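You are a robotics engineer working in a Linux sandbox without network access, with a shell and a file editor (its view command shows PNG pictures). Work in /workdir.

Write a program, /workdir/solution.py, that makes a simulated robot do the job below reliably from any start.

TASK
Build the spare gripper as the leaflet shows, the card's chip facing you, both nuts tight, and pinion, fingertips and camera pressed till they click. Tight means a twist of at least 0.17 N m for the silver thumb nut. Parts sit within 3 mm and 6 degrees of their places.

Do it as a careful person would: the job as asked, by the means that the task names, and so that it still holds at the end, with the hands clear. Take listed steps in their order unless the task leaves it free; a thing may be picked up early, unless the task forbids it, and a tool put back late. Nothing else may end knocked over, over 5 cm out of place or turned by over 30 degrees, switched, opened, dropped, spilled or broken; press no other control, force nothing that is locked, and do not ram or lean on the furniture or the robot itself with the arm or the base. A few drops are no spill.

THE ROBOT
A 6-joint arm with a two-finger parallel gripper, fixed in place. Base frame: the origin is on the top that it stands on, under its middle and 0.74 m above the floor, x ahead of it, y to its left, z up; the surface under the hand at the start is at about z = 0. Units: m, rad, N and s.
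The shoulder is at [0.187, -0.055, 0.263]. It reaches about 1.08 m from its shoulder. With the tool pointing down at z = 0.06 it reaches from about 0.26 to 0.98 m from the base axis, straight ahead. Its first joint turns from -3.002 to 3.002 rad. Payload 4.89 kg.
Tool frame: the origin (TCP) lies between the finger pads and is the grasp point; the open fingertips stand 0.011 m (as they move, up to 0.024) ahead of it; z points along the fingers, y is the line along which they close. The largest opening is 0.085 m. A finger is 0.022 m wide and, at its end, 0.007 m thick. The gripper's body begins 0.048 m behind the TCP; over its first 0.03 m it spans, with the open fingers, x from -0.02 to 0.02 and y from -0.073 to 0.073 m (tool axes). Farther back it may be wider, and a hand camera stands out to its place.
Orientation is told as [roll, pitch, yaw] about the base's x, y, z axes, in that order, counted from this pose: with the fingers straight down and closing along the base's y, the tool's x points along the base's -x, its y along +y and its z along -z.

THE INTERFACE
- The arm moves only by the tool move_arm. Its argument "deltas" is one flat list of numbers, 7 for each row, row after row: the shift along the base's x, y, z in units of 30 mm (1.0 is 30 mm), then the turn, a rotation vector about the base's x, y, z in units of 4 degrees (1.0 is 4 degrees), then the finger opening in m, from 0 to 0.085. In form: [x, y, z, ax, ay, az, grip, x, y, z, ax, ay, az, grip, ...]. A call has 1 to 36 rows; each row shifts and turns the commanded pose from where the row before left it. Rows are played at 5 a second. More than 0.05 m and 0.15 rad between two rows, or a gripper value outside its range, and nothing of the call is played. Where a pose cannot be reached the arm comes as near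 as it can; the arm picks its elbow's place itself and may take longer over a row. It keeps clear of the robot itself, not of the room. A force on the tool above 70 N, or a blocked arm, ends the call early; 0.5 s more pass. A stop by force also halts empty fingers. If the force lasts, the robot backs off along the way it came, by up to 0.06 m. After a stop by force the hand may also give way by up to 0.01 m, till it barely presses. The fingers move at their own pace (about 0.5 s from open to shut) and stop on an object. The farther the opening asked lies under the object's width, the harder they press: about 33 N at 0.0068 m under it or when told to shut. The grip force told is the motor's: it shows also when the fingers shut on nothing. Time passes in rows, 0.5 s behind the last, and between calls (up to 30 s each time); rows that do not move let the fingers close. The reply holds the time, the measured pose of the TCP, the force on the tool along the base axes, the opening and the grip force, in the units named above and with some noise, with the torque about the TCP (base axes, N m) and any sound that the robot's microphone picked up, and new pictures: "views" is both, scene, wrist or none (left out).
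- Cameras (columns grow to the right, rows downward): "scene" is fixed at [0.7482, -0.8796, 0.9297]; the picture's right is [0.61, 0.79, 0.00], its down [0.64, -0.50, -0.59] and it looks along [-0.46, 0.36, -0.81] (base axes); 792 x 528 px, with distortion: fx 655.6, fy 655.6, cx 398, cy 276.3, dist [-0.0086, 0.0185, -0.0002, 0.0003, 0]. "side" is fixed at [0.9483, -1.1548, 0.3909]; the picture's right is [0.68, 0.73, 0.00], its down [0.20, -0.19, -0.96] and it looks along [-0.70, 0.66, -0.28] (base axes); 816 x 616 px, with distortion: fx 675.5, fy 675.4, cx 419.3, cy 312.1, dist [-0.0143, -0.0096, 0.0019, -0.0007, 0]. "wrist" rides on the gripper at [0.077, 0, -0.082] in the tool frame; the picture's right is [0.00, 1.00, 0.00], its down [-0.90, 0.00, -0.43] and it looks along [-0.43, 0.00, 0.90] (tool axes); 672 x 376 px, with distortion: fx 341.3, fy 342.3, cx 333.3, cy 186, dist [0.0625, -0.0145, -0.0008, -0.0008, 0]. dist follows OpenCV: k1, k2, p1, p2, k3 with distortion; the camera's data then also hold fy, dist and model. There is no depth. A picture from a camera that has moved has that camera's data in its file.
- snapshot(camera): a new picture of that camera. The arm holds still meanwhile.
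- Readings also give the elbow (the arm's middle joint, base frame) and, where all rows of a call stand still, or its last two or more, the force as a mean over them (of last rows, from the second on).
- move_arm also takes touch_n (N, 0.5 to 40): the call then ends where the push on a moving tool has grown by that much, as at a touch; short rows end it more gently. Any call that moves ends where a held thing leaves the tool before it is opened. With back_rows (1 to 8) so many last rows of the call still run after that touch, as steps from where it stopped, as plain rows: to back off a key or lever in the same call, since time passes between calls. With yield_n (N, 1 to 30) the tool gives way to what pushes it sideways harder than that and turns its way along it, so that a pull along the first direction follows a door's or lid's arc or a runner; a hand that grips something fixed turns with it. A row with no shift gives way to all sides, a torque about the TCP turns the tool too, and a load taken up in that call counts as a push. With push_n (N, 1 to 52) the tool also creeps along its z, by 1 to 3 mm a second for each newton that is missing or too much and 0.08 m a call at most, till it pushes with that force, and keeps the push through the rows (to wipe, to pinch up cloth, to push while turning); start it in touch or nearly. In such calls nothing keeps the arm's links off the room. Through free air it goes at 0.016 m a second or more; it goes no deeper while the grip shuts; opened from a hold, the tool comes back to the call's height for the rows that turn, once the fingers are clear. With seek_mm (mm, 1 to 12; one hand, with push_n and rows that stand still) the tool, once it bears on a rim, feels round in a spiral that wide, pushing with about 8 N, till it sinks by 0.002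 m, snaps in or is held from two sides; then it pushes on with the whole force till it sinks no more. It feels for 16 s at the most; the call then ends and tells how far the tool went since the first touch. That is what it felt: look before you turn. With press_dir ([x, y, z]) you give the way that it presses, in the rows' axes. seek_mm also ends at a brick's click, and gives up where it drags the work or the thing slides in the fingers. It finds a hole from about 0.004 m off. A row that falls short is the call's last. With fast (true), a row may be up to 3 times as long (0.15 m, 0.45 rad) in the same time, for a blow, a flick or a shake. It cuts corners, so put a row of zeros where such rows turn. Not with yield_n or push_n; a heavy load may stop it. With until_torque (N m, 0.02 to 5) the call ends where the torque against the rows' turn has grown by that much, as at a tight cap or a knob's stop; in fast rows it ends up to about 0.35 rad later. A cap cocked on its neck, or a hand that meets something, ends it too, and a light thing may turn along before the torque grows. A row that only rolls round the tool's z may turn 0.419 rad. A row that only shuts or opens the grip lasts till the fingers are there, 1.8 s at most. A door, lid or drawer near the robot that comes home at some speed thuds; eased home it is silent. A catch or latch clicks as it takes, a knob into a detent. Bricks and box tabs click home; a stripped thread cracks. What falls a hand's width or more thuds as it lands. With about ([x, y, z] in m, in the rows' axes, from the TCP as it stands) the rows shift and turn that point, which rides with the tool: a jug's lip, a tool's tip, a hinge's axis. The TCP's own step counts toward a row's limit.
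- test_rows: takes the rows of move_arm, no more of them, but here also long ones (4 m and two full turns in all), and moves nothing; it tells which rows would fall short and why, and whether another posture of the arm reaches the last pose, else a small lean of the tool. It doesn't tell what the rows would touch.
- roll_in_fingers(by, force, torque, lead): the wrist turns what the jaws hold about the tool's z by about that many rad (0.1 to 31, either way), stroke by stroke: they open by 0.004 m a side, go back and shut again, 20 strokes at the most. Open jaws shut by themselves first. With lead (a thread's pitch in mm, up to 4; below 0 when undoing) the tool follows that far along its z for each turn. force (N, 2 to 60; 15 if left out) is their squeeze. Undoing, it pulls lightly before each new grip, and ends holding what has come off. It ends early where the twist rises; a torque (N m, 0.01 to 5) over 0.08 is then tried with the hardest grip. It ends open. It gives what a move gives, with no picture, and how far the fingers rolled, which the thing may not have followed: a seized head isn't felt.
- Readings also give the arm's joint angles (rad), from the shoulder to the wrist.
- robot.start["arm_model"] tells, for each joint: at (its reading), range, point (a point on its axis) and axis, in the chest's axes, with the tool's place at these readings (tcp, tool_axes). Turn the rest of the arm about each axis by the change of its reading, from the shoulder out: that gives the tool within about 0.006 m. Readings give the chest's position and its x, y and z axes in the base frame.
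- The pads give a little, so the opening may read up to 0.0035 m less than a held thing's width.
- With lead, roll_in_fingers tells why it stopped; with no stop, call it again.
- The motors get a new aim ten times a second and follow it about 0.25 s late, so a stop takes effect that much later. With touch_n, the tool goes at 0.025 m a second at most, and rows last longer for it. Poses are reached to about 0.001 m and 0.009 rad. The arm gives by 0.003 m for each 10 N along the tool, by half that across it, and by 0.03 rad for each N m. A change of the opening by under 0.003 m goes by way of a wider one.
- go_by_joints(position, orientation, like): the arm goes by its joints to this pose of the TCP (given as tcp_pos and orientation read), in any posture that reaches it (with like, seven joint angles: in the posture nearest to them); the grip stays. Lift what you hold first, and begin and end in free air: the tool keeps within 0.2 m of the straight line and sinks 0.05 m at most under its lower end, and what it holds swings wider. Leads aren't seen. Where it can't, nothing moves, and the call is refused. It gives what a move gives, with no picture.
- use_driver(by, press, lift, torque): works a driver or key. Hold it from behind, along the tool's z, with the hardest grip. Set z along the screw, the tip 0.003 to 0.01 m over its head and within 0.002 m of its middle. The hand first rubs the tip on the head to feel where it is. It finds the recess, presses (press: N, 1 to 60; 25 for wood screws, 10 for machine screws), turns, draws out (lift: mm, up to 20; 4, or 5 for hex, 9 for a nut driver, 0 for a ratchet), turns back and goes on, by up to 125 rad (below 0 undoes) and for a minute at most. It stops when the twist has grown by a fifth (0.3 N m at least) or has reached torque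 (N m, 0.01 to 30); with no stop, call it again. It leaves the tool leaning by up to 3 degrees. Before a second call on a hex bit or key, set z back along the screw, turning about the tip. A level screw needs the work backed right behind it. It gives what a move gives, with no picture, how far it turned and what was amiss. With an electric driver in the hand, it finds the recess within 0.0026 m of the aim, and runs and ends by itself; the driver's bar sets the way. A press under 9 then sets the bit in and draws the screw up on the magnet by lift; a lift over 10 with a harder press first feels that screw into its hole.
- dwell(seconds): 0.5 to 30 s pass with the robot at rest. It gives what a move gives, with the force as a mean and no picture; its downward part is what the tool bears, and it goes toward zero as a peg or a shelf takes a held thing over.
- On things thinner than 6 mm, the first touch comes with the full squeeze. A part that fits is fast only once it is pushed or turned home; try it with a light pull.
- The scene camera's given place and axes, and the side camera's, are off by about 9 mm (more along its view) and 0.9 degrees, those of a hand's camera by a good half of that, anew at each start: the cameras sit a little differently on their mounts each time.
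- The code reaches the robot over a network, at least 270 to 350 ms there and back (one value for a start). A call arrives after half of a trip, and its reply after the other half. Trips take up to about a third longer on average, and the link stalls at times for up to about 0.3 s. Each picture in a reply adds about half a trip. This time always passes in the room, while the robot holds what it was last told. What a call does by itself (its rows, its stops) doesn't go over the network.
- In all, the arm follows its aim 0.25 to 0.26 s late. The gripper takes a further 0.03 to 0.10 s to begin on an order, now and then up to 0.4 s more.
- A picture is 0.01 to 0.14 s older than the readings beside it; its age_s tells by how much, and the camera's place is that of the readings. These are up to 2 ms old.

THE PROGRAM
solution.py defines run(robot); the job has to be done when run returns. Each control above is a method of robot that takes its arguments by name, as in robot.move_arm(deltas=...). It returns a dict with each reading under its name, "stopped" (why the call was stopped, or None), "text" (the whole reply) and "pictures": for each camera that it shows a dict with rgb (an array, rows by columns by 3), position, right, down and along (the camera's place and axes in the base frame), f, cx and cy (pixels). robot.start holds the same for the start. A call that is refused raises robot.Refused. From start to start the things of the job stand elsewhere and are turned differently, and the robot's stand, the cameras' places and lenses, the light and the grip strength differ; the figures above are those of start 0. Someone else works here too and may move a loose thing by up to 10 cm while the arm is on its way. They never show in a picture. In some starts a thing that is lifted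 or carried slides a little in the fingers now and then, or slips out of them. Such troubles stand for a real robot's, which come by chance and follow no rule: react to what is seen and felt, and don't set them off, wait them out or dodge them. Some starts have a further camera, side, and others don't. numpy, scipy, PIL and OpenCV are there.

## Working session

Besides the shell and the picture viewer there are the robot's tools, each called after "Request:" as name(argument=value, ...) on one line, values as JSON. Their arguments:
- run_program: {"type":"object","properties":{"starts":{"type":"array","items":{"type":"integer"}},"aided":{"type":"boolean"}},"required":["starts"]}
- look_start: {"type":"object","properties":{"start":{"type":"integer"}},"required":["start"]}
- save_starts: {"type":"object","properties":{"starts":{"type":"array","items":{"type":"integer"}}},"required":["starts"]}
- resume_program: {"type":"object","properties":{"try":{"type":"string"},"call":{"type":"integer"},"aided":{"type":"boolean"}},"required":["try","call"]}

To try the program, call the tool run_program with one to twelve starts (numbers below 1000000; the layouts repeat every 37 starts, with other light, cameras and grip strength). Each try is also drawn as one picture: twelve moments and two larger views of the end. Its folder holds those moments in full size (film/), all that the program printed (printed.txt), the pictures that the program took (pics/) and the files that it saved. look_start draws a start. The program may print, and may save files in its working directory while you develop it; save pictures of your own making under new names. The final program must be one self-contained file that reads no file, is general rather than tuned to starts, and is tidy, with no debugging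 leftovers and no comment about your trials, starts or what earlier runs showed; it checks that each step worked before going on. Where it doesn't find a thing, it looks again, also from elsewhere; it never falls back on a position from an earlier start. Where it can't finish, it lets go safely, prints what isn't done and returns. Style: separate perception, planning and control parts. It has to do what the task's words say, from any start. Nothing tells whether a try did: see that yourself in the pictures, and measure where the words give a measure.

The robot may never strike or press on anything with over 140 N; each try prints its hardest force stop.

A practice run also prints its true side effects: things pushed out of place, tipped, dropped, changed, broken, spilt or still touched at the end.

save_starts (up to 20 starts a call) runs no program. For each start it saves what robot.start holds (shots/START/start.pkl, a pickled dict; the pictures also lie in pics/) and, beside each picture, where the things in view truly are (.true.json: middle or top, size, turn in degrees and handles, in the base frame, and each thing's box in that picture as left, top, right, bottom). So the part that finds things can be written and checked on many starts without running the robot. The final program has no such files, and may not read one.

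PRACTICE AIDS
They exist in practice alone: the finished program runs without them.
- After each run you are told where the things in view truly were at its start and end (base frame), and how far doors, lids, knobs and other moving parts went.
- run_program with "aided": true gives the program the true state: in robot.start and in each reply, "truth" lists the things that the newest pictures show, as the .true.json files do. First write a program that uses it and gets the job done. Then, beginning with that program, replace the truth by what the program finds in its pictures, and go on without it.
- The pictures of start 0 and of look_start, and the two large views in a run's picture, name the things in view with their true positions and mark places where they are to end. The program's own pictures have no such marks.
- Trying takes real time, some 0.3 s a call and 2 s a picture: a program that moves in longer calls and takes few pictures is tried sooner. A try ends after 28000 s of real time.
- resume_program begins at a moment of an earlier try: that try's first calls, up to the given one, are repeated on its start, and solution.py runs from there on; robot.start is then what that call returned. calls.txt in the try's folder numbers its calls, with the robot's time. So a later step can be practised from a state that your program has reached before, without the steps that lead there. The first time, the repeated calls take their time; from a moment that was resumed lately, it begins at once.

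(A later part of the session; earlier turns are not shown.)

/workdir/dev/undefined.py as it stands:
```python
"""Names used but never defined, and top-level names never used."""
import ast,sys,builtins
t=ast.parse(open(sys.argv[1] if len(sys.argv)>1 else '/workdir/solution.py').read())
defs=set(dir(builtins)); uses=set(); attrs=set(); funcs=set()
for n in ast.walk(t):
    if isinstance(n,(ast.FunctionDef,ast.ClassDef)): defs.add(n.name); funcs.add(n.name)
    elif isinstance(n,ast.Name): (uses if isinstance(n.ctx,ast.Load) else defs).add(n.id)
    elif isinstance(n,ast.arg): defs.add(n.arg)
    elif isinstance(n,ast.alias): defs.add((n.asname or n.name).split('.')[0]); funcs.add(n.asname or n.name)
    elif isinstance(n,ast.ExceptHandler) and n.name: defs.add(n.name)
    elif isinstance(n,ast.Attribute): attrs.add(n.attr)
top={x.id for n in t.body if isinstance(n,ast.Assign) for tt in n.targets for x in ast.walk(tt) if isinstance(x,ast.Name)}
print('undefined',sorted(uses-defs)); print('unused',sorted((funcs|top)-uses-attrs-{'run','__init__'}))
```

```bash
cd /workdir && cat src/60_arm.py src/65_lookout.py
```

```text
# ======================================================================================
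# Control: the arm
# ======================================================================================

GIVE = np.array([0.15, 0.15, 0.3]) * MM  # how far each newton bends the downward tool aside


class Trouble(Exception):
    """The job can't be finished."""


class Hindered(Exception):
    """A move didn't get through, or a grip didn't take; it may be tried anew."""


class Lost(Exception):
    """A part is no longer where it was known to be; it should be near this place."""

    def __init__(self, place):
        self.place = np.array(place)


class Arm:
    """Moves the arm by rows, and keeps track of the pose that those rows have commanded."""

    def __init__(self, robot, world):
        self.robot, self.world = robot, world
        self.reply = robot.start
        self.model = ArmModel(robot.start)
        self.aim = self.tool
        self.doubt = 1.0
        self.asked_opening = WIDE_OPEN
        self.held = None  # the grip on the part in the hand
        self.fastened = False  # a nut was felt to get tight, or a catch heard to take and not to come loose

    @property
    def tool(self):
        turn = Rotation.from_euler("xyz", self.reply["orientation"]).as_rotvec()
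        return pose(self.reply["tcp_pos"], turn) @ FINGERS_DOWN

    @property
    def opening(self):
        return self.reply["opening"]

    @property
    def force(self):
        return np.array(self.reply.get("mean force", self.reply["force"]))

    @property
    def part(self):
        return self.held.part_at(self.tool)

    def carried(self, tool):
        """The hand, and what it holds, at a pose."""
        if self.held:
            return hand_at(tool, self.held.width) + [self.held.part_at(tool)]
        return hand_at(tool, self.asked_opening)

    def _call(self, control, **arguments):
        try:
            self.reply = control(**arguments)
        except self.robot.Refused as refusal:
            raise Hindered(refusal) from None
        trace_reply(self.reply)  # DEV
        for line in self.reply["text"].splitlines():
            for sound in re.findall("snap|pop", line) if line.startswith("heard") else ():
                self.fastened = sound == "snap"

    def _deltas(self, poses):
        rows = [[*(end[:3, 3] - start[:3, 3]) / 0.03, *turn_between(start, end) / (4 * DEG), self.asked_opening]
                for start, end in zip([self.aim] + poses, poses)]
        return [float(number) for row in rows for number in row]

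    def _track(self):
        """Brings the aim toward what the readings tell of it; they lie about half a millimetre apart."""
        load = self.force if norm(self.force) > 2.5 else np.zeros(3)
        error = self.tool[:3, 3] - GIVE * load - self.aim[:3, 3]
        gain = 1.0 if norm(error) > 3 * MM else self.doubt / (self.doubt + 1)
        self.doubt = min(1.0, self.doubt * (1 - gain) + 0.15) if gain < 1 else 1.0
        self.aim = shifted(self.aim, gain * error)
        if norm(turn_between(self.aim, self.tool)) > 0.015:
            self.aim[:3, :3] = self.tool[:3, :3]

    def play(self, poses, still=0, picture=False, **options):
        """Runs through the poses, then stands for some rows. True if nothing stopped the arm."""
        poses = list(poses)
        poses += [poses[-1] if poses else self.aim] * (still + picture)
        while poses:
            batch, poses = poses[:36], poses[36:]
            views = "wrist" if picture and not poses else "none"
            self._call(self.robot.move_arm, deltas=self._deltas(batch), views=views, **options)
            self.aim = batch[-1]
            if self.reply["stopped"] or "push_n" in options:
                self.doubt = 1e3
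                break
        self._track()
        if self.held and (self.opening < 0.3 * self.held.width or "left the tool" in (self.reply["stopped"] or "")):
            place, self.held = self.part.middle, None
            raise Lost(place)
        return not self.reply["stopped"]

    def move(self, target, **options):
        longest = 5 * MM if "touch_n" in options else 0.04
        return self.play(course(self.aim, target, self.model.spin(self.aim, target), longest), **options)

    def above(self, tool):
        """The pose over this one at which the hand and its load clear everything on the bench."""
        return overhead(tool, tool[2, 3] - lowest(self.carried(tool)), self.world.ceiling)

    def rise(self, **options):
        if not self.move(self.above(self.aim), **options):
            raise Hindered(self.reply["stopped"])

    def can_travel(self, *targets):
        """Asks the robot whether it could go to the first pose and on through the others."""
        stops = [self.aim] + route(self.model, self.world, self.aim, targets[0], self.carried) + list(targets[1:])
        poses = [blend(start, end, self.model.spin(start, end), share)
                 for start, end in zip(stops, stops[1:]) for share in (1 / 3, 2 / 3, 1)]
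        try:
            return "fall short" not in self.robot.test_rows(deltas=self._deltas(poses))["text"]
        except self.robot.Refused:
            return False

    def travel(self, target, opening=None, **options):
        """Up, across and down to the target; empty fingers take the given opening once they are clear."""
        if opening is not None and self.above(self.aim)[2, 3] > self.aim[2, 3] + 0.01:
            self.rise()
        self.asked_opening = self.asked_opening if opening is None else opening
        stops = [self.aim] + route(self.model, self.world, self.aim, target, self.carried)
        poses = [step for start, end in zip(stops, stops[1:]) if abs(end - start).max() > 1e-4
                 for step in course(start, end, self.model.spin(start, end), softly=abs(end - target).max() < 0.01)]
        if not self.play(poses, still=0 if poses else 1, **options):
            raise Hindered(self.reply["stopped"])

    def settle(self, target, point=(0, 0, 0), within=0.35 * MM):
        """Small moves till a point that rides with the tool is where the target would have it."""
        for _ in range(4):
            error = apply(target, point) - apply(self.tool, point)
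            if norm(error[:2]) < within and abs(error[2]) < 0.7 * MM:
                break
            if not self.play([shifted(self.aim, 0.75 * error)], touch_n=6):
                break

    def set_opening(self, opening, **options):
        self.asked_opening = float(np.clip(opening, 0.0, WIDE_OPEN))
        self.play([], still=3, **options)

    def let_go(self, gap):
        self.held = None
        self.set_opening(self.opening + 2 * gap)

    def lower(self, way, force):
        """Goes slowly down till it touches. True if it did."""
        return not self.play([raised(self.aim, -drop) for drop in np.arange(2 * MM, way + MM, 2 * MM)], touch_n=force)

    def push(self, force, rows=5, **options):
        """Pushes downward. Returns how far the tool sank."""
        before = self.tool[2, 3]
        self.play([], still=rows, push_n=force, press_dir=[0.0, 0.0, -1.0], **options)
        return before - self.tool[2, 3]

    def ease(self):
        """Takes the load off the tool without moving what it holds."""
        self.play([], still=3)
        for _ in range(4):
            if norm(self.force) < 1.8:
                break
            self.play([shifted(self.aim, 0.9 * GIVE * self.force)], still=3)

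    def screw(self, angle, torque, pitch_mm):
        """Turns what lies between the fingers along its thread, at most till the twist rises to the torque."""
        self._call(self.robot.roll_in_fingers, by=angle, force=15, torque=torque, lead=pitch_mm)
        self.asked_opening = min(WIDE_OPEN, self.opening)
        self.doubt = 1e3
        self._track()
        self.fastened = angle > 0 and "rose to the torque" in (self.reply["stopped"] or "")

    def picture(self):
        """The wrist camera's picture of this moment."""
        if "wrist" not in (self.reply.get("pictures") or {}):
            self.play([], picture=True)
        return self.reply["pictures"]["wrist"]


# ======================================================================================
# Control: taking the wrist camera to where it can see
# ======================================================================================

LOOSE = {COVER: 1, HOLDER: 1, FINGER: 2, MOTOR: 1, PINION: 1, SPACER: 2, STOP: 2, CAMERA: 1, TIP: 2, RACK: 2,
         NUT: 2, ROLLER: 2}
WORK_RADIUS = 0.5  # the kit lies this near to the housing
PLUMB = 25.5 * DEG  # with the tool leaning so, the wrist camera looks straight down
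DOWNWARD = [(yaw * DEG, lean) for lean in (PLUMB, PLUMB / 2, 0) for yaw in (0, -180, -90)]
ASLANT = [(yaw * DEG, lean) for lean in (0, PLUMB / 2) for yaw in (-90, -180, 0)]
# Points in the housing's frame from over which the whole work area is seen, and others between them.
STATIONS = [(-0.08, -0.28), (0.13, -0.33), (0.13, -0.11), (0.13, 0.11), (0.13, 0.33), (-0.04, 0.2)]
FURTHER_STATIONS = [(-0.08, 0.12), (0.03, 0.3), (0.12, 0.2), (0.16, 0), (0.1, -0.22), (0.03, -0.4), (-0.08, -0.15)]


class Lookout:
    """Takes pictures from fitting places, and tells the world what they show."""

    def __init__(self, arm, world, start):
        self.arm, self.world = arm, world
        scene = View(start["pictures"]["scene"])
        self.bench_middle = scene.points_at(scene.centre, 0.0)[0]
        self.mount = inverse(arm.tool) @ View(start["pictures"]["wrist"]).told
        self.correction = np.eye(4)

    @property
    def work_area(self):
        return Zone(self.world.housing.middle, WORK_RADIUS)

    def look(self):
        picture = self.arm.picture()
        return View(picture, hand_at(self.arm.tool, self.arm.opening)[:1], self.correction)

    def look_at(self, target, distance, angles):
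        """A list of one view of a point, with the first of the yaws and leans that the arm can take; or of none."""
        for tool in viewpoints(self.arm.model, self.mount, np.array(target), distance, angles, self.world.things):
            if self.arm.can_travel(tool):
                self.arm.travel(tool, WIDE_OPEN, picture=True)
                return [self.look()]
        return []

    def look_round(self, target, distance=0.19, leans=(-15 * DEG, 0, 15 * DEG)):
        """Views of a point from three sides, the side that is nearest for the wrist first."""
        sides = np.array([30, -80, -190]) * DEG + np.arctan2(target[1], target[0]) + 67 * DEG
        backward = self.arm.model.spin(self.arm.aim, tool_pose(self.arm.aim[:3, 3], sides[1])) > 0
        return [view for side in (sides[::-1] if backward else sides) for view in self.look_at(
            target, distance, [(side + off * DEG, lean) for lean in leans for off in (0, -25, 25)])]

    def look_over(self, stations, angles):
        return [view for x, y in stations
                for view in self.look_at(apply(self.world.housing.frame, (x, y, 0)), 0.34, angles)]

    def calibrate(self, housing, views, reaches):
        """Fits the housing, and with it how the wrist camera really sits on its mount."""
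        housing = fit(housing, views, self.world.loose, camera_freedom=CAMERA_PLAY, reaches=reaches)
        self.correction = inverse(views[0].told) @ views[0].camera
        return housing

    def find_housing(self):
        """Finds the housing, and returns views from all round it."""
        for shift in ((0, 0), (0, 0.25), (0, -0.25), (0.2, 0), (-0.15, 0), (0.1, 0.1), (0.1, -0.1)):
            views = self.look_at(self.bench_middle + (*shift, 0), 0.48, DOWNWARD)
            found = detect(HOUSING, views, [], Zone(self.bench_middle, 1.0), least=0.3)
            if not found:
                continue
            housing = self.calibrate(found[0], views, (6, 4, 3, 2))
            for yaw in (0, -60, -120, -180, -240):
                views += self.look_at(apply(housing.frame, (0, 0, 0.055)), 0.215, [(yaw * DEG, 0)])
                housing = self.calibrate(housing, views, (25, 6, 3, 2))
            ways = [fit(housing.at(housing.frame @ upright(0, 0, 0, yaw)), views, reaches=(2,)) for yaw in (0, np.pi)]
            housing = self.calibrate(likeliest(ways, views), views, (3, 2, 1.5))
            trace("housing", housing.frame[:3, 3] / MM, yaw_of(housing.frame) / MM, [support(housing, [v]) for v in views])  # DEV
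            if len(views) > 3 and support(housing, views) > 0.5:
                self.world.housing = housing
                return views
            self.correction = np.eye(4)
        raise Trouble("the housing was not found")

    def survey(self):
        """Finds the housing, the leaflet and the loose parts."""
        world = self.world
        near = self.find_housing()
        views = self.look_at(apply(world.housing.frame, (-0.17, -0.03, 0)), 0.5, DOWNWARD)
        world.scenery = find_leaflet(views, world.housing)
        views += self.look_over(STATIONS, DOWNWARD)
        world.housing = self.calibrate(world.housing, near + views, (6, 4, 3, 2, 1.5, 1.5))
        world.scenery = find_leaflet(views, world.housing) or world.scenery
        if not self.find_parts(views):
            trace("SECOND ROUND", [t.kind.name[:4] for t in world.loose])  # DEV
            views += self.look_over(FURTHER_STATIONS, ASLANT)
            self.find_parts(views)
        trace("survey", world.housing.frame[:2, 3] / MM, yaw_of(world.housing.frame) / MM, len(world.loose), [f"{t.kind.name[:4]}{support(t, views, world.things):.2f}" for t in world.loose + world.scenery])  # DEV
        for view in near: keep("housing", view, [world.housing])  # DEV
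        for view in views: keep("survey", view, world.things)  # DEV

    def find_parts(self, views):
        """Adds the parts that are still missing from the world. True if none is missing now."""
        world, complete = self.world, True
        for kind, count in LOOSE.items():
            missing = count - sum(thing.kind is kind for thing in world.loose)
            found = detect(kind, views, world.things, self.work_area, missing) if missing else []
            complete &= len(found) == missing
            world.loose += filled_holder(found[0], views, world.things) if found and kind is HOLDER else found
        return complete

    def search(self, kind, place):
        """Looks for a part that is not among the known ones, near a place first, and adds it to the world."""
        if kind in SLOTS and self.find_in_holder(kind):
            return
        spot = np.array([place[0], place[1], 0.005])
        rounds = [(lambda: self.look_at(spot, 0.3, DOWNWARD), Zone(spot, 0.2)),
                  (lambda: self.look_round(spot, 0.24), Zone(spot, 0.2)),
                  (lambda: self.look_over(STATIONS, DOWNWARD), self.work_area),
                  (lambda: self.look_over(FURTHER_STATIONS, ASLANT), self.work_area)]
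        for look, zone in rounds:
            views = look()
            for view in views: keep("search", view, [Thing(kind, pose(spot))], self.world.things)  # DEV
            for guess in detect(kind, views, self.world.things, zone, 2, kind.rests, least=0.4):
                part = self.examine(guess)
                if part:
                    self.world.loose.append(part)
                    return
        raise Trouble(f"the {kind.name} was not found")

    def find_in_holder(self, kind):
        """Adds the card or the bracket to the world if it stands in the holder, which may have been moved."""
        world = self.world
        holder = next((thing for thing in world.loose if thing.kind is HOLDER), None)
        place = (holder or world.housing).middle
        views = self.look_round(place + (0, 0, 0.02)) if holder else []
        if holder is None or support(fit(holder, views, world.things), views, world.things) < 0.4:
            inmates = [thing for thing in world.loose if holder and thing.kind in SLOTS and overlap(thing, holder)]
            world.loose = [thing for thing in world.loose if thing is not holder and thing not in inmates]
            self.search(HOLDER, place)
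            holder = world.loose[-1]
            world.loose += [in_slot(holder, inmate.kind) for inmate in inmates]
            views = self.look_round(holder.middle + (0, 0, 0.02))
        part = fit(in_slot(holder, kind), views, world.things)
        trace("  in holder", kind.name, support(part, views, world.things))  # DEV
        for view in views: keep("holder", view, [part], world.things)  # DEV
        if support(part, views, world.things) < 0.35:
            return False
        world.loose.append(part)
        return True

    def examine(self, guess):
        """How a part really lies, from close views all round it. None if they don't bear it out."""
        known = self.world.things
        views = self.look_round(guess.middle)
        found = detect(guess.kind, views, known, Zone(guess.middle, 0.03), 1, guess.kind.rests, least=0.45)
        trace("  examine", guess.kind.name, guess.middle / MM, guess.frame[2, :3], [(t.middle / MM, t.frame[2, :3], support(t, views, known)) for t in found])  # DEV
        for view in views: keep("examine", view, found or [guess], known)  # DEV
        return found[0] if found else None
```

```bash
cd /workdir && cat src/70_job.py; cat dev/devtail.py dev/env2.py dev/build.py
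```

```text
# ======================================================================================
# Control: the job
# ======================================================================================

MOVES_PER_STEP = 24
SEATED = 1.5 * MM  # a part that is felt to stand no higher than this is home
SLIDE_ALLOWED = 1.3 * MM


class Builder:
    """Takes the steps in their order; each is checked, and tried anew where it failed."""

    def __init__(self, robot):
        self.world = World()
        self.arm = Arm(robot, self.world)
        self.lookout = Lookout(self.arm, self.world, robot.start)
        self.fumbles = 0  # how often, in this step, the fingers have failed to get round a part
        self.misses = 0  # how often the part in the hand has failed to go in
        self.missing = None  # where to look first for the step's part, if it has gone astray

    def build(self):
        self.lookout.survey()
        for step in STEPS:
            self.mount(step)
        self.inspect()

    def mount(self, step):
        if step.name in self.world.done: return  # DEV
        checkpoint(self, step.name)  # DEV
        self.arm.fastened, self.fumbles, hindrances = False, 0, 0
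        for _ in range(MOVES_PER_STEP):
            try:
                if self.arm.held:
                    self.deliver(step)
                elif self.missing is not None:
                    self.find_again(step)
                else:
                    self.fetch(step)
            except Lost as lost:
                trace("LOST", lost.place / MM)  # DEV
                self.missing = lost.place
            except Hindered as hindered:
                trace("HINDERED", hindered, self.arm.tool[:3, 3] / MM)  # DEV
                self.fumbles, hindrances = self.fumbles + 1, hindrances + 1
                if hindrances > 3:
                    raise
            if step.name in self.world.done:
                return
        raise Trouble(f"the {step.name} would not go into its place")

    # ---- picking up

    def find_again(self, step):
        """Finds a part that has gone astray; it may have fallen into its own place."""
        if norm((self.missing - self.world.goal(step).middle)[:2]) < 0.02:
            self.accept(step, self.views_of(step))
        else:
            self.lookout.search(step.kind, self.missing)
            self.missing = None

    def fetch(self, step):
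        """Picks up a part for the step."""
        arm = self.arm
        if not any(thing.kind is step.kind for thing in self.world.loose):
            self.lookout.search(step.kind, apply(self.world.housing.frame, (0.1, 0, 0)))
        picks = (pick for pick in itertools.islice(picks_for(arm.model, self.world, step), 60)
                 if arm.can_travel(arm.above(pick.tool), pick.tool))
        picks = list(itertools.islice(picks, 1 + self.fumbles))
        if not picks:
            raise Trouble(f"the {step.kind.name} can't be gripped where it lies")
        pick = picks[-1]
        trace(step.name, "pick", pick.part.middle / MM, "w", pick.grip.width / MM, "yaw", yaw_of(pick.tool) / DEG, "lean", lean_of(pick.tool) / DEG, pick.grip.merit, pick.merit)  # DEV
        try:
            self.grasp(pick)
        except Lost:
            self.world.loose.remove(pick.site.part)
            raise
        self.world.loose.remove(pick.site.part)
        self.misses = 0
        arm.rise(picture=True)

    def sight(self, part, sure):
        """The part as the present picture shows it. It counts as lost if it should be seen and is not."""
        view, things = self.lookout.look(), self.world.things
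        seen = fit(part, [view], things)
        mark = support(seen, [view], things, unseen=None)
        trace("  sight", (seen.middle - part.middle) / MM, mark)  # DEV
        keep("sight", view, [seen], things)  # DEV
        if mark is not None and mark < sure:
            raise Lost(part.middle)
        return seen if mark is not None and mark > 0.35 else part

    def grasp(self, pick):
        """Comes down round a part, looking at it on the way, and closes on it."""
        arm, grip = self.arm, pick.grip
        arm.travel(arm.above(pick.tool), pick.opening, picture=True)
        part = self.sight(pick.part, 0.3)
        hover = part.corners[:, 2].max() + 0.012 - lowest(hand_at(pick.tool, pick.opening))
        for height in (hover, 0.0):
            tool = raised(part.frame @ grip.tool, height)
            if not arm.move(tool, touch_n=6, picture=height > 0) and arm.tool[2, 3] > tool[2, 3] + 1.5 * MM:
                self.fumbles += 1
                arm.rise()
                raise Lost(part.middle)
            if height == 0:
                arm.settle(tool, within=0.7 * MM)
            part = self.sight(part, 0.15)
        arm.set_opening(0.0)
        trace("  closed", arm.opening / MM, arm.force)  # DEV
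        if abs(arm.opening - grip.width) > 3.5 * MM:
            self.fumbles += 1
            arm.set_opening(pick.opening)
            raise Lost(part.middle)
        arm.held = grip.as_seen(arm.tool, part)

    def grip_has_changed(self):
        """Checks in the present picture how the part lies in the hand, and takes note of any change."""
        arm, view = self.arm, self.lookout.look()
        before = arm.held
        slid = find_slid(arm.part, view, arm.held.pivot_at(arm.tool))
        keep("hold", view, [arm.part])  # DEV
        if slid:
            arm.held = arm.held.as_seen(arm.tool, slid)
            trace("  SLID", (inverse(arm.held.tool) @ before.tool)[:3, 3] / MM, turn_between(before.tool, arm.held.tool) / DEG, support(slid, [view]))  # DEV
        if arm.held.kind is CARD and chip_is_opposite(arm.part, [view]):
            arm.held = arm.held.turned_round()
            trace("  card turned round")  # DEV
        return arm.held is not before

    # ---- putting down

    def deliver(self, step):
        """Takes the held part to its place; where this grip doesn't allow that, to a free spot for a new grip."""
        arm = self.arm
        self.grip_has_changed()
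        sites = list(targets(self.world, step))
        if self.misses >= 3 and step.kind.stands:
            sites = sites[1:]
        for put in itertools.islice(puts_for(arm.model, self.world, sites, arm.held), 30):
            if arm.can_travel(arm.above(put.tool), put.tool):
                break
        else:
            raise Trouble(f"the {step.kind.name} can't be put down as it is held")
        trace("  put", "goal" if put.site.step else "BENCH", put.part.frame[2, :3], "yaw", yaw_of(put.tool) / DEG, "lean", lean_of(put.tool) / DEG, put.merit)  # DEV
        arm.travel(arm.above(put.tool), picture=True)
        if self.grip_has_changed():
            return
        if put.site.step:
            self.insert(step, put)
        else:
            self.set_down(put)
            raise Lost(put.part.middle)

    def set_down(self, put):
        arm = self.arm
        if arm.move(raised(put.tool, 4 * MM), touch_n=4):
            arm.lower(SET_DOWN_DROP + 8 * MM, 2)
        arm.ease()
        arm.let_go(3 * MM)
        arm.move(raised(arm.aim, 0.04), touch_n=6)

    def insert(self, step, put):
        """Lines the held part up over its place, presses it home and lets go. It stays held if it won't go in."""
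        arm, world = self.arm, self.world
        foot = inverse(arm.held.tool)[:3, 3]
        slide = self.measure_slide(step.side, [self.lookout.look()]) if step.side else np.zeros(3)
        goal = world.goal(step)
        aside = apply(upright(0, 0, 0, 2.4 * self.misses), (min(self.misses, 1) * 1.5 * MM, 0, 0))
        mouth = shifted(put.tool, slide + aside + (0, 0, (step.depth + 3) * MM))
        arm.move(mouth, touch_n=5)
        arm.settle(mouth, foot)
        if self.grip_has_changed():
            arm.rise(picture=True)
            return
        arm.fastened = False
        if not self.press_home(step, goal):
            self.misses += 1
            arm.ease()
            arm.rise(picture=True)
            return
        arm.ease()
        if step.side:
            self.slide_home(step)
        arm.let_go(PUT_GAPS[0])
        self.missing = goal.middle
        if step.fixing == "screws":
            self.tighten(step, THREAD_LENGTH)
        else:
            arm.move(raised(arm.aim, 0.06), picture=True)
        self.accept(step, [self.lookout.look()])

    def press_home(self, step, goal):
        """Lowers the held part and feels for its place. True if it has gone in."""
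        arm = self.arm
        seat = goal.frame[2, 3] + (THREAD_LENGTH if step.fixing == "screws" else 0.0)

        def gap():
            return lowest([arm.part]) - seat if step.kind.reversible else arm.part.frame[2, 3] - seat

        arm.lower(gap() + 3 * MM, 4)
        trace("  touch", gap() / MM, arm.force, arm.fastened)  # DEV
        for _ in range(4):
            if arm.push(8) < MM or gap() < 0.5 * MM:
                break
        trace("  push", gap() / MM, arm.force, arm.fastened)  # DEV
        if gap() > SEATED:
            arm.push(10, seek_mm=3)
            trace("  seek", gap() / MM, arm.force, arm.fastened, arm.reply["stopped"])  # DEV
        if step.fixing == "clicks" and not arm.fastened and gap() < 4 * MM:
            arm.push(14)
            trace("  harder", gap() / MM, arm.force, arm.fastened)  # DEV
        if gap() < SEATED or arm.fastened:
            return True
        view = self.lookout.look()
        seen = find_on_seat(goal, step.depth * MM, [view], self.world.things)
        trace("  by sight", (seen.frame[2, 3] - seat) / MM, support(seen, [view], self.world.things))  # DEV
        keep("pressed", view, [seen], self.world.things)  # DEV
        return seen.frame[2, 3] - seat < 2.5 * MM and support(seen, [view], self.world.things) > 0.45

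    def upright_hand(self, step, height, opening):
        """The upright tool pose on the axis of the step's part, with the fingertips this high over its foot."""
        foot = self.world.goal(step).frame[:3, 3]
        return tool_pose(foot + (0, 0, height + fingertip_lead(opening)), yaw_of(self.arm.aim))

    def tighten(self, step, height):
        """Screws down a nut that stands so high over its seat, till it is tight."""
        arm, width = self.arm, np.ptp(NUT.shape.corners[:, 0])
        seated = self.upright_hand(step, 8 * MM, width)
        tool = raised(seated, height)
        if lean_of(arm.aim) > 3 * DEG or norm(arm.aim[:3, 3] - tool[:3, 3]) > 0.012:
            arm.travel(raised(tool, 0.025), width + 10 * MM)
        arm.move(tool, touch_n=6)
        arm.settle(tool)
        for _ in range(8):
            arm.screw(25, NUT_TORQUE, THREAD_PITCH_MM)
            height = arm.tool[2, 3] - seated[2, 3]
            trace("  screw", (arm.tool - seated)[:3, 3] / MM, arm.force, arm.reply["stopped"])  # DEV
            if arm.fastened and height > 3 * MM:
                arm.screw(-np.pi, NUT_TORQUE, -THREAD_PITCH_MM)
            elif arm.fastened or height < -3 * MM:
                break
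        arm.move(raised(arm.aim, 0.06), picture=True)

    def press_on(self, step):
        """Presses a part with the shut fingers till it clicks."""
        arm = self.arm
        arm.travel(self.upright_hand(step, step.kind.shape.high[2] + 0.015, 0.0), 0.0)
        arm.lower(0.02, 4)
        for force in (15, 25, 35):
            if not arm.fastened:
                arm.push(force)
                trace("  PRESS", force, arm.tool[2, 3] / MM, arm.fastened)  # DEV
        arm.rise()
        if not arm.fastened:
            raise Trouble(f"the {step.name} does not click")

    # ---- checking

    def views_of(self, step):
        return self.lookout.look_round(self.world.goal(step).middle, leans=(0, 15 * DEG))

    def accept(self, step, views):
        """Counts the step as done if its part is seen in its place; else fastens it, or finds where it is."""
        world = self.world
        goal, things = world.goal(step), world.things
        part = find_on_seat(goal, step.depth * MM, views, things)
        mark, height = support(part, views, things), part.frame[2, 3] - goal.frame[2, 3]
        trace("  placed", (part.frame - goal.frame)[:3, 3] / MM, mark, len(views), self.arm.fastened)  # DEV
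        for view in views: keep("placed", view, [part], things)  # DEV
        if len(views) == 1 and (mark < 0.45 or height > 2 * MM):
            return
        if mark < 0.35:
            self.lookout.search(step.kind, goal.middle)
        elif step.fixing == "clicks" and not self.arm.fastened and height < 5 * MM:
            return self.press_on(step)
        elif step.fixing == "screws" and not self.arm.fastened and height < THREAD_LENGTH + 2 * MM:
            return self.tighten(step, height)
        elif step.kind is CARD and chip_is_opposite(part, views, things):
            world.loose.append(part.at(part.frame @ upright(0, 0, 0, np.pi)))
        elif height > 2.5 * MM:
            world.loose.append(part)
        else:
            world.done.append(step.name)
        self.missing = None

    def measure_slide(self, side, views):
        """Notes how far a rack has slid, from what the views show of it and its parts. Returns the change."""
        world, shifts = self.world, []
        things, along = world.things, world.housing.frame[:3, 1]
        for part in world.mounted(side)[:2]:
            pivot = shifted(world.housing.frame, part.middle - world.housing.frame[:3, 3])
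            seen = fit(part, views, things, ON_ITS_RUNNER, pivot, reaches=(8, 4, 2, 1.5))
            if support(seen, views, things) > 0.45:
                shifts.append((seen.middle - part.middle) @ along)
        change = np.mean(shifts) if shifts else 0.0
        world.slides[side] += change
        trace("  slide", side, np.array(shifts) / MM, world.slides[side] / MM)  # DEV
        return change * along

    def slide_home(self, step):
        """Moves the held part, and the rack that it slides with, along the runner to its place."""
        arm, world = self.arm, self.world
        world.slides[step.side] = 0.0
        along = world.housing.frame[:3, 1]
        for _ in range(5):
            way = (world.goal(step).middle - arm.part.middle) @ along
            if abs(way) < 0.4 * MM:
                break
            arm.play([shifted(arm.aim, 0.75 * np.clip(way, -2 * MM, 2 * MM) * along)], touch_n=6)
        trace("  slid home", way / MM, arm.force)  # DEV

    def inspect(self):
        """Looks the gripper over, and sets right a rack that has slid."""
        world = self.world
        checkpoint(self, "inspect")  # DEV
        for attempt in range(3):
            views = self.lookout.look_round(apply(world.housing.frame, (0, 0, 0.1)), 0.24, (-10 * DEG, 0))
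            for side in world.slides:
                self.measure_slide(side, views)
            astray = [step for step in STEPS if step.kind is TIP and abs(world.slides[step.side]) > SLIDE_ALLOWED]
            for view in views: keep("inspect", view, world.things)  # DEV
            if not astray or attempt == 2:
                break
            for step in astray:
                self.nudge(step)
        trace("inspect", [f"{t.kind.name[:4]}{support(fit(t, views, world.things, ON_ITS_SEAT), views, world.things, -1):.2f}" for t in world.mounted()])  # DEV

    def nudge(self, step):
        """Takes hold of a mounted part and slides it, with its rack, to its place."""
        arm, world = self.arm, self.world
        site = next(targets(world, step))
        for pick in itertools.islice(transfers(arm.model, world, [site.part], site, FIRM), 1):
            self.grasp(pick)
            self.slide_home(step)
            arm.let_go(PUT_GAPS[0])
            arm.rise()

    def leave(self):
        """Puts down what is still in the hand, and takes the hand away from the work."""
        arm, world = self.arm, self.world
        if arm.held:
            step = next(step for step in STEPS if step.name not in world.done)
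            put = next(puts_for(arm.model, world, list(targets(world, step))[1:], arm.held), None)
            if put:
                arm.travel(arm.above(put.tool))
                self.set_down(put)
        if world.housing:
            arm.travel(tool_pose(apply(world.housing.frame, (0.12, 0, 0.28)), yaw_of(arm.aim)))


def run(robot):
    builder = Builder(robot)
    for part_of_job in (builder.build, builder.leave):
        try:
            part_of_job()
        except (Trouble, Hindered, Lost) as trouble:
            print("Stopped:", trouble)
    undone = [step.name for step in STEPS if step.name not in builder.world.done]
    print("Not done: " + ", ".join(undone) if undone else "The gripper is built.")


# ---- development harness
import pickle as _pickle, time as _time, base64 as _b64, traceback as _tb
_KEPT=[]; _LINES=[]; _CALLS=[0]; _T0=_time.time(); _SHOW=[]
KINDS={k.name:k for k in (HOUSING,HOLDER,MOTOR,PINION,SPACER,ROLLER,STOP,RACK,COVER,NUT,BRACKET,CARD,FINGER,TIP,CAMERA,LEAFLET)}
def _fmt(x):
    if isinstance(x,(float,np.floating)): return f"{x:.2f}"
    if isinstance(x,(list,tuple,np.ndarray)): return "["+" ".join(_fmt(v) if not isinstance(v,(float,np.floating)) or abs(v)<1 else f"{v:.1f}" for v in x)+"]"
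    return str(x)
def trace(*a): _LINES.append(f"{_CALLS[0]:4d} "+" ".join(_fmt(x) for x in a))
_PLAIN=('time','tcp_pos','orientation','force','moment','opening','finger_force','joint angles','elbow','chest position','chest axes','mean force','joints allow','stopped in row','hardest press','stops so far')
_REPLIES=[]
def trace_reply(r):
    _REPLIES.append((_CALLS[0],{k:v for k,v in r.items() if k not in('pictures',)}))
    ex=[l[:230] for l in r['text'].split('\n') if not l.startswith(_PLAIN) or (l.startswith('stopped in row') and 'as much as was asked' not in l)]
    if ex: trace("     >",*ex)
def _pack(t): return (t.kind.name,t.frame,getattr(t.kind,'opening',None))
def keep(tag,view,things,others=()):
    _KEPT.append(dict(tag=tag,call=getattr(view,'call',_CALLS[0]),picture=view.picture,camera=view.camera,rider=getattr(view,'hand',None),things=[_pack(t) for t in things],others=[_pack(t) for t in others]))
_view_init=View.__init__
def _init(self,picture,riders=(),*a,**k):
    _view_init(self,picture,riders,*a,**k); self.call=_CALLS[0]
    self.picture=dict(picture,rgb=cv2.imencode('.png',picture['rgb'])[1].tobytes())
    self.hand=(riders[0].frame,_REPLIES[-1][1]['opening']) if len(riders) else None
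View.__init__=_init
_STATES={}
def _state(v):
    if isinstance(v,Thing): return ('thing',v.kind.name,v.frame.tolist())
    if isinstance(v,np.ndarray): return ('array',v.tolist())
    if isinstance(v,dict): return ('dict',{k:_state(x) for k,x in v.items()})
    if isinstance(v,list): return ('list',[_state(x) for x in v])
    return ('plain',float(v) if isinstance(v,np.floating) else v)
def _unstate(s):
    if s[0]=='thing': return Thing(KINDS[s[1]],np.array(s[2]))
    if s[0]=='array': return np.array(s[1])
    if s[0]=='dict': return {k:_unstate(x) for k,x in s[1].items()}
    if s[0]=='list': return [_unstate(x) for x in s[1]]
    return s[1]
def checkpoint(b,name):
    _STATES[name]=dict(call=_CALLS[0],world={k:_state(v) for k,v in vars(b.world).items()},lookout={k:_state(getattr(b.lookout,k)) for k in('bench_middle','mount','correction')},arm={k:_state(getattr(b.arm,k)) for k in('aim','doubt','asked_opening')},start=_START[0])
class _Counting:
    def __init__(s,robot): s._r=robot; s.start=robot.start; s.Refused=robot.Refused
    def __getattr__(s,n):
        f=getattr(s._r,n)
        def g(**k):
            _CALLS[0]+=1; return f(**k)
        return g
_START=[None]; _run=run; _RESUME=None; _EXPERIMENT=None
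def run(robot):
    robot=_Counting(robot)
    try:
        if _RESUME:
            _CALLS[0]=_RESUME['call']; _START[0]=_RESUME['start']
            def resumed(b,robot):
                robot.start=dict(robot.start,**_RESUME['start'])
                b.world=World(**{k:_unstate(v) for k,v in _RESUME['world'].items()}); b.arm=Arm(robot,b.world)
                b.lookout=Lookout.__new__(Lookout); b.lookout.arm=b.arm; b.lookout.world=b.world; b.misses=b.fumbles=0; b.missing=None
                for part in('lookout','arm'):
                    for k,v in _RESUME[part].items(): setattr(getattr(b,part),k,_unstate(v))
            Builder.__init__=resumed; Lookout.survey=lambda self:None
        else: _START[0]={k:robot.start[k] for k in('arm_model','chest position')}
        if _EXPERIMENT: _EXPERIMENT(Builder(robot))
        else: _run(robot)
    except Exception:
        trace(_tb.format_exc()); print(_tb.format_exc()[-600:])
    finally:
        trace('real time',_time.time()-_T0,'cpu',_time.process_time(),'rss',__import__('resource').getrusage(0).ru_maxrss//1024)
        open('trace.txt','w').write("\n".join(_LINES)+"\n")
        _pickle.dump(dict(kept=_KEPT,states=_STATES,replies=_REPLIES),open('dev.pkl','wb'))
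import sys,pickle,json,glob,time; sys.path.insert(0,'/workdir/dev')
for f in sorted(glob.glob('/workdir/src/*.py')): exec(compile(open(f).read(),f,'exec'))
from mont import mont
np.set_printoptions(precision=1,suppress=True,linewidth=170)
def tool_of(read):
    T=np.eye(4); T[:3,:3]=Rotation.from_euler('xyz',read['orientation']).as_matrix()@FINGERS_DOWN[:3,:3]; T[:3,3]=read['tcp_pos']; return T
def load(path):
    out=[]
    for d in pickle.load(open(path,'rb')):
        r=d['read']; v=View(d['pictures']['wrist'],[Thing(jaws_at(round(r['opening']*1000)),tool_of(r))]); v.tag=d['tag']; out.append(v)
    return out
def draw(view,things,scale=2,crop=None,gain=1.2,gamma=1.0,others=None,names=False):
    im=(255*(np.clip(view.image,0,255)/255.)**gamma).astype(np.uint8)
    im=cv2.resize(cv2.convertScaleAbs(im,alpha=gain),None,fx=scale,fy=scale,interpolation=cv2.INTER_CUBIC)
    al=[np.zeros((0,2))]
    for t in things:
        _,uv,n=visible_edges(view,t,things if others is None else others); al.append(uv)
        for p in uv: cv2.circle(im,tuple(((p+0.5)*scale*4-2).astype(int)),3,(255,0,255),-1,cv2.LINE_AA,2)
        if names and len(uv): cv2.putText(im,t.kind.name[:6],tuple((uv.max(0)*scale).astype(int)),0,0.5,(255,255,0),1)
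    if crop:
        al=np.vstack(al)
        if len(al)==0: return im[:10,:10]
        lo=np.maximum((al.min(0)-crop)*scale,0).astype(int); hi=((al.max(0)+crop)*scale).astype(int); im=im[lo[1]:hi[1],lo[0]:hi[0]]
    return im
NAMES={'gear motor':MOTOR,'teal cover plate':COVER,'blue spacer':SPACER,'steel roller':ROLLER,'red end stop':STOP,'toothed rack':RACK,'orange finger':FINGER,'green circuit card':CARD,'camera bracket':BRACKET,'brass pinion':PINION,'rubber fingertip':TIP}
def truth(s):
    return [Thing(NAMES[t['name']],upright(*t['centre'][:2],t['foot_top_z'][0],t['yaw']*DEG)) for t in json.load(open(f'/workdir/shots/{s}/pics/000_scene.true.json'))['things']]
KINDS={k.name:k for k in (HOUSING,HOLDER,MOTOR,PINION,SPACER,ROLLER,STOP,RACK,COVER,NUT,BRACKET,CARD,FINGER,TIP,CAMERA,LEAFLET)}
def unstate(s):
    if s[0]=='thing': return Thing(KINDS[s[1]],np.array(s[2]))
    if s[0]=='array': return np.array(s[1])
    if s[0]=='dict': return {k:unstate(x) for k,x in s[1].items()}
    if s[0]=='list': return [unstate(x) for x in s[1]]
    return s[1]
def devpkl(run): return pickle.load(open(f'/workdir/runs/{run}/dev.pkl','rb'))
def kept_view(k):
    p=dict(k['picture'],rgb=cv2.imdecode(np.frombuffer(k['picture']['rgb'],np.uint8),1))
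    r=[Thing(jaws_at(round(k['rider'][1]*1000)),k['rider'][0])] if k['rider'] else []
    v=View(p,r); v.camera=k['camera']; v.tag=k['tag']; v.call=k['call']
    v.things=[Thing(KINDS[t[0]],t[1]) for t in k['things']]; v.others=[Thing(KINDS[t[0]],t[1]) for t in k['others']]
    return v
def kept(run,tag=None,lo=0,hi=10**9): return [kept_view(k) for k in devpkl(run)['kept'] if tag in (None,k['tag']) and lo<=k['call']<=hi]
def state(run,name):
    s=devpkl(run)['states'][name]; return {k:unstate(v) for k,v in s['builder'].items()},ArmModel(s['start'])

def world_at(run,name):
    s=devpkl(run)['states'][name]; return World(**{k:unstate(v) for k,v in s['world'].items()}),ArmModel(s['start'])
def trace(*a): pass
def keep(*a): pass
"""build.py final | dev [run_dir step_name] [-x experiment.py]"""
import sys,glob,pickle,re
a=sys.argv[1:]
src=''.join(open(f).read() for f in sorted(glob.glob('/workdir/src/*.py')))
if a[0]=='final':
    src=''.join(l for l in src.splitlines(True) if not l.rstrip().endswith('# DEV'))
else:
    src+=open('/workdir/dev/devtail.py').read()
    if '-x' in a:
        i=a.index('-x'); src+=open(a[i+1]).read()+'\n_EXPERIMENT=experiment\n'; a=a[:i]
    if len(a)>1:
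        st=pickle.load(open(a[1]+'/dev.pkl','rb'))['states'][a[2]]; src+=f'\n_RESUME={st!r}\n'; print('resume at call',st['call'])
compile(src,'solution.py','exec'); open('/workdir/solution.py','w').write(src)
```

```bash
cd /workdir && python3 dev/build.py dev && python3 dev/undefined.py; ls runs
```

```text
undefined []
unused ['ANYHOW', '_SHOW', '__getattr__', '_b64']
003_start4
004_start0
005_start0
006_start0
007_start0
008_start0
009_start1
009_start12
009_start13
009_start2
009_start3
009_start4
009_start5
009_start8
010_start1
011_start1
012_start1
013_start0
014_start0
015_start1
015_start10
015_start2
015_start4
015_start5
015_start6
015_start8
015_start9
017_start1
017_start11
017_start14
017_start17
017_start20
017_start23
017_start26
017_start6
```

Request:
run_program(starts=[0])

```text
start 0: the program ran to its end; ended at 1604 s after 460 calls; force stops 0; side effects: none; picture: runs/018_start0/film.png
truly, at the start (base frame, m): gear motor middle [0.4, -0.624, 0.019], turned 101.0 degrees; teal cover plate middle [0.326, -0.708, 0.004], turned 76.0 degrees; blue spacer middle [0.398, -0.806, 0.006], turned 69.0 degrees; steel roller middle [0.398, -0.729, 0.005], turned 72.0 degrees; red end stop middle [0.342, -0.256, 0.007], turned 122.0 degrees; toothed rack middle [0.244, -0.773, 0.016], turned 92.0 degrees; orange finger middle [0.234, -0.367, 0.037], turned 110.0 degrees; blue spacer middle [0.327, -0.914, 0.006], turned 125.0 degrees; steel roller middle [0.213, -0.923, 0.005], turned 83.0 degrees; red end stop middle [0.468, -0.097, 0.007], turned 65.0 degrees; toothed rack middle [0.184, -0.716, 0.016], turned 92.0 degrees; orange finger middle [0.221, -0.27, 0.037], turned 55.0 degrees; green circuit card middle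 [0.162, -0.387, 0.031], turned 94.0 degrees; camera bracket middle [0.156, -0.312, 0.045], turned 94.0 degrees; brass pinion middle [0.457, -0.709, 0.005], turned 104.0 degrees; rubber fingertip middle [0.405, -0.306, 0.012], turned 91.0 degrees
truly, at the end (base frame, m): gear motor middle [0.27, -0.49, 0.053], turned 100.0 degrees; teal cover plate middle [0.271, -0.489, 0.078], turned 90.0 degrees; blue spacer middle [0.271, -0.52, 0.068], turned 54.0 degrees; steel roller middle [0.238, -0.525, 0.067], turned 93.0 degrees; red end stop middle [0.27, -0.403, 0.069], turned 77.0 degrees; toothed rack middle [0.276, -0.501, 0.078], turned 90.0 degrees; orange finger middle [0.234, -0.367, 0.037], turned 110.0 degrees; blue spacer middle [0.27, -0.46, 0.068], turned 109.0 degrees; steel roller middle [0.302, -0.455, 0.067], turned -113.0 degrees; red end stop middle [0.27, -0.577, 0.069], turned 6.0 degrees; toothed rack middle [0.265, -0.48, 0.078], turned -90.0 degrees; orange finger middle [0.221, -0.27, 0.037], turned 55.0 degrees; green circuit card middle [0.217, -0.49, 0.057], turned 90.0 degrees; camera bracket middle [0.326, -0.49, 0.07], turned 90.0 degrees; brass pinion middle [0.27, -0.49, 0.068], turned 104.0 degrees; rubber fingertip middle [0.405, -0.306, 0.012], turned 91.0 degrees
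Stopped: the card was not found
Not done: card, left finger, right finger, left fingertip, right fingertip, camera
```

```bash
cd /workdir && cut -c1-260 runs/018_start0/trace.txt
```

```text
  12 housing [270.2 -490.1 0.00] 2.33 [0.82 0.82 0.78 0.79 0.78 0.77]
  30 survey [270.2 -490.1] 0.26 21 [cove0.91 hold0.76 card0.43 brac0.71 fing0.83 fing0.83 moto0.73 pini0.69 spac0.92 spac0.91 end 0.94 end 0.93 came0.74 fing0.92 fing0.75 rack0.85 rack0.80 thum0.82 thum0.76 roll0.84 roll0.74 leaf0.67]
  31 motor pick [400.5 -623.8 18.1] w 24.60 yaw -74.80 lean 0.00 0.96 0.50
  32   sight [0.02 -0.14 -0.00] 0.74
  33   sight [0.22 0.14 -0.00] 0.80
  35   sight [0.20 0.04 0.00] 0.81
  36   closed 24.90 [0.07 0.01 0.40]
  38   put goal [0.00 -0.00 1.0] yaw -74.99 lean 0.00 0.50
  46   touch 7.90 [0.30 0.00 -0.30] False
  47   push -0.30 [-0.10 1.3 2.8] False
  53   placed [0.25 -0.13 0.62] 0.74 1 False
  54 pinion pick [457.2 -709.7 4.4] w 23.50 yaw -74.91 lean 0.00 0.79 0.50
  55   sight [0.18 1.7 -0.00] 0.67
  56   sight [0.33 -0.29 -0.00] 0.54
  58   sight [-0.27 0.08 0.00] 0.52
  59   closed 23.50 [-0.04 0.27 0.43]
  61   put goal [-0.00 -0.00 -1.0] yaw -74.99 lean 0.23 0.43
  69      > heard: snap
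  69   touch -0.03 [1.2 0.30 0.20] True
  70   push -0.03 [-0.34 2.0 7.5] True
  74   placed [0.75 0.20 -0.05] 0.51 1 True
  75 left spacer pick [398.2 -806.1 5.7] w 13.70 yaw -74.99 lean 0.00 0.71 0.50
  76   sight [0.06 0.04 -0.00] 0.90
  77   sight [-0.34 -0.29 0.00] 0.89
  79   sight [0.10 0.34 0.00] 0.90
  80   closed 14.00 [0.14 -0.05 0.34]
  82   put goal [-0.00 0.00 -1.0] yaw -89.99 lean 0.00 0.21
  87   touch 0.18 [0.00 0.20 1.0] False
  88   push 0.18 [-0.40 2.4 7.9] False
  93   placed [0.62 0.33 0.53] 0.80 1 False
  94 right spacer pick [326.8 -914.4 5.7] w 13.70 yaw -75.00 lean 10.00 0.81 0.50
  95   sight [-0.02 0.52 -0.00] 0.90
  96   sight [-0.00 -0.07 0.00] 0.89
  99   sight [0.07 0.05 0.00] 0.88
 100   closed 13.70 [0.00 -0.25 0.06]
 102   put goal [-0.00 0.00 -1.0] yaw -89.99 lean 10.03 0.31
 106   touch -0.02 [-0.70 -0.60 1.2] False
 107   push -0.12 [1.4 0.24 7.2] False
 112   placed [-0.05 0.07 -0.83] 0.85 1 False
 113 back roller pick [398.4 -729.1 4.1] w 15.60 yaw -74.89 lean 0.00 0.73 0.50
 114   sight [0.03 0.34 -0.00] 0.79
 115   sight [0.00 0.00 0.00] 0.00
 115 LOST [398.5 -728.8 4.1]
 128   examine roller [425.0 -774.1 4.1] [-0.00 0.00 1.0] [[[425.0 -774.2 4.1] [-0.00 0.00 1.0] 0.77]]
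 129 back roller pick [425.0 -774.2 4.1] w 15.60 yaw -74.97 lean 0.00 0.73 0.50
 132   sight [-0.16 0.14 -0.00] 0.77
 133   sight [0.30 -0.19 -0.00] 0.70
 136   sight [0.01 0.13 0.00] 0.60
 137   closed 15.50 [0.08 -0.19 0.11]
 139   put goal [-0.00 -0.00 -1.0] yaw -44.99 lean 0.00 0.32
 145   touch 9.18 [-0.50 0.60 -0.50] False
 146   push 0.44 [-3.1 -1.3 1.0] False
 150   placed [0.21 0.33 0.26] 0.79 1 False
 151 front roller pick [213.3 -922.8 4.2] w 15.60 yaw 150.04 lean 10.00 0.53 0.41
 153   sight [-0.02 0.16 -0.00] 0.76
 154   sight [-0.17 -0.17 -0.00] 0.88
 157   sight [0.15 0.37 -0.00] 0.77
 158   closed 15.80 [-0.17 -0.11 0.07]
 160   put goal [0.00 -0.00 1.0] yaw -44.99 lean 10.03 0.35
 169   touch 2.88 [-1.2 -0.20 1.5] False
 170   push -0.11 [-3.3 3.1 5.8] False
 174   placed [0.25 0.33 1.5] 0.79 1 False
 175 left end stop pick [468.0 -96.8 6.6] w 13.85 yaw -30.03 lean 0.00 1.10 0.50
 176   sight [0.19 -0.31 -0.00] 0.95
 177   sight [0.22 -0.20 -0.00] 0.94
 179   sight [-0.14 0.22 0.00] 0.93
 180   closed 14.00 [0.00 0.14 0.05]
 182   put goal [-0.00 0.00 -1.0] yaw -89.99 lean 0.11 0.34
 187   touch -0.03 [0.50 0.20 0.80] False
 188   push -0.03 [-0.68 2.4 7.2] False
 195   placed [-0.36 -0.10 -0.16] 0.90 1 False
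 196 right end stop pick [342.5 -256.1 6.6] w 13.85 yaw -45.12 lean 0.00 1.10 0.50
 197   sight [0.15 -0.31 -0.00] 0.97
 198   sight [0.18 0.24 -0.00] 0.97
 201   sight [0.03 -0.11 0.00] 0.93
 202   closed 13.40 [-0.21 -0.03 -0.12]
 204   put goal [-0.00 0.00 -1.0] yaw -89.99 lean 0.17 0.31
 208   touch -0.12 [0.10 -0.20 0.70] False
 209   push -0.12 [-0.51 2.0 7.8] False
 215   placed [-0.06 -0.02 -0.09] 0.93 1 False
 216 left rack pick [244.5 -772.9 15.3] w 11.60 yaw 1.70 lean 0.00 1.10 0.45
 217   sight [0.14 0.21 0.00] 0.76
 218   sight [0.17 -0.02 -0.00] 0.78
 221   sight [-0.09 -0.14 -0.00] 0.67
 222   closed 12.10 [0.13 0.01 -0.03]
 224   put goal [-0.00 -0.00 1.0] yaw 0.01 lean 0.11 0.35
 225   slide left [] 0.00
 232   touch 0.07 [-0.10 -0.10 0.30] False
 233   push -0.08 [-0.43 2.0 7.1] False
 237   slid home 0.38 [-0.01 0.01 0.60]
 239   placed [-0.09 -0.99 -0.11] 0.80 1 False
 240 right rack pick [184.1 -716.2 15.3] w 11.60 yaw -177.92 lean 0.00 1.10 0.45
 242   sight [0.03 -0.06 -0.00] 0.93
 243   sight [0.17 0.28 -0.00] 0.93
 247   sight [-0.42 -0.07 -0.00] 0.91
 248   closed 11.80 [-0.11 -0.07 -0.10]
 250   put goal [0.00 0.00 1.0] yaw 0.01 lean 0.12 0.31
 252   slide right [] 0.00
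 259   touch 0.31 [0.10 0.00 0.70] False
 260   push 0.32 [-0.36 1.7 7.3] False
 263   slid home 0.04 [-0.44 0.13 0.49]
 265   placed [0.45 0.02 0.09] 0.88 1 False
 266 cover pick [326.7 -708.0 3.8] w 55.70 yaw -103.98 lean 0.00 0.67 0.50
 267   sight [0.20 -0.03 -0.00] 0.98
 268   sight [-0.18 -0.10 0.00] 0.98
 270   sight [0.34 -0.01 -0.00] 0.96
 271   closed 55.80 [0.03 0.17 0.19]
 273   put goal [0.00 0.00 1.0] yaw -89.99 lean 0.11 0.50
 281   touch -0.40 [-0.60 -1.2 0.60] False
 282   push -0.50 [-0.30 1.2 6.8] False
 286   placed [0.68 0.71 0.21] 0.94 1 False
 287 left nut pick [431.3 -410.7 8.4] w 23.90 yaw -60.09 lean 0.00 1.10 0.50
 288   sight [0.24 0.05 0.00] 0.73
 289   sight [0.06 -0.15 0.00] 0.84
 292   sight [-0.13 -0.26 0.00] 0.86
 293   closed 24.90 [0.05 -0.08 -0.17]
 295   put goal [0.00 -0.00 1.0] yaw -74.99 lean 0.00 0.50
 303   touch -0.40 [0.30 -0.70 0.50] False
 304   push -0.40 [0.90 0.15 7.3] False
 315      > fingers rolled: 18.5 strokes: 7
 315   screw [-0.53 0.20 2.6] [-0.15 -0.03 0.08] None
 316      > fingers rolled: 18.85 strokes: 7
 316   screw [0.07 -0.50 -0.28] [-0.28 -0.05 -0.04] None
 317      > fingers rolled: 0.471 strokes: 2 stopped: the twist at the wrist rose to the torque asked for
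 317   screw [0.27 -0.20 -0.58] [-0.01 0.04 0.01] the twist at the wrist rose to the torque asked for
 318   placed [-0.39 0.38 1.1] 0.75 1 True
 319 right nut pick [450.7 -247.5 8.4] w 23.90 yaw -45.07 lean 0.00 1.10 0.50
 320   sight [-0.04 0.20 0.00] 0.74
 321   sight [0.33 -0.03 0.00] 0.84
 323   sight [-0.08 -0.27 0.00] 0.86
 324   closed 25.20 [0.13 0.03 -0.03]
 326   put goal [0.00 -0.00 1.0] yaw -74.99 lean 0.17 0.50
 334   touch -0.40 [-0.20 -0.10 -0.50] False
 335   push -0.50 [1.7 4.2 7.5] False
 344      > fingers rolled: 18.5 strokes: 7
 344   screw [-0.22 0.50 2.6] [-0.11 0.13 -0.06] None
 345      > fingers rolled: 18.85 strokes: 7
 345   screw [-0.02 0.30 -0.08] [-0.06 0.09 -0.21] None
 346      > fingers rolled: 0.541 strokes: 2 stopped: the twist at the wrist rose to the torque asked for
 346   screw [0.08 0.00 -0.58] [-0.10 -0.04 0.07] the twist at the wrist rose to the torque asked for
 347   placed [-0.29 0.49 0.86] 0.80 1 True
 348 bracket pick [156.3 -312.4 44.3] w 17.00 yaw -86.04 lean 0.00 1.10 0.50
 349   sight [0.03 -0.08 0.00] 0.84
 350   sight [0.29 0.48 -0.00] 0.88
 352   sight [-0.25 -0.47 0.00] 0.86
 353   closed 17.50 [0.17 -0.25 0.28]
 355   put goal [0.00 0.00 1.0] yaw -89.99 lean 0.11 0.46
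 363   touch -0.20 [0.00 -0.40 0.30] False
 364   push -0.20 [-0.12 1.3 7.0] False
 370   placed [-0.22 0.03 -0.44] 0.89 1 False
 371 card pick [162.2 -387.2 30.8] w 35.80 yaw -176.04 lean 0.00 1.10 0.46
 372   sight [0.74 -0.16 -0.00] 0.53
 373   sight [-0.16 0.08 -0.00] 0.23
 376   sight [-0.25 0.44 -0.00] 0.17
 377   closed 36.00 [0.02 -0.31 0.15]
 379   put goal [-0.00 -0.00 1.0] yaw -179.99 lean 0.29 0.27
 387   touch 14.90 [-0.40 0.10 0.40] False
 389   push -0.10 [2.0 2.6 5.4] False
 395   placed [0.05 0.03 -1.4] 0.07 1 False
 401   placed [0.33 -0.24 0.86] 0.06 3 False
 416   in holder card 0.00
 460 real time 1076.70 cpu 167.28 rss 436
```

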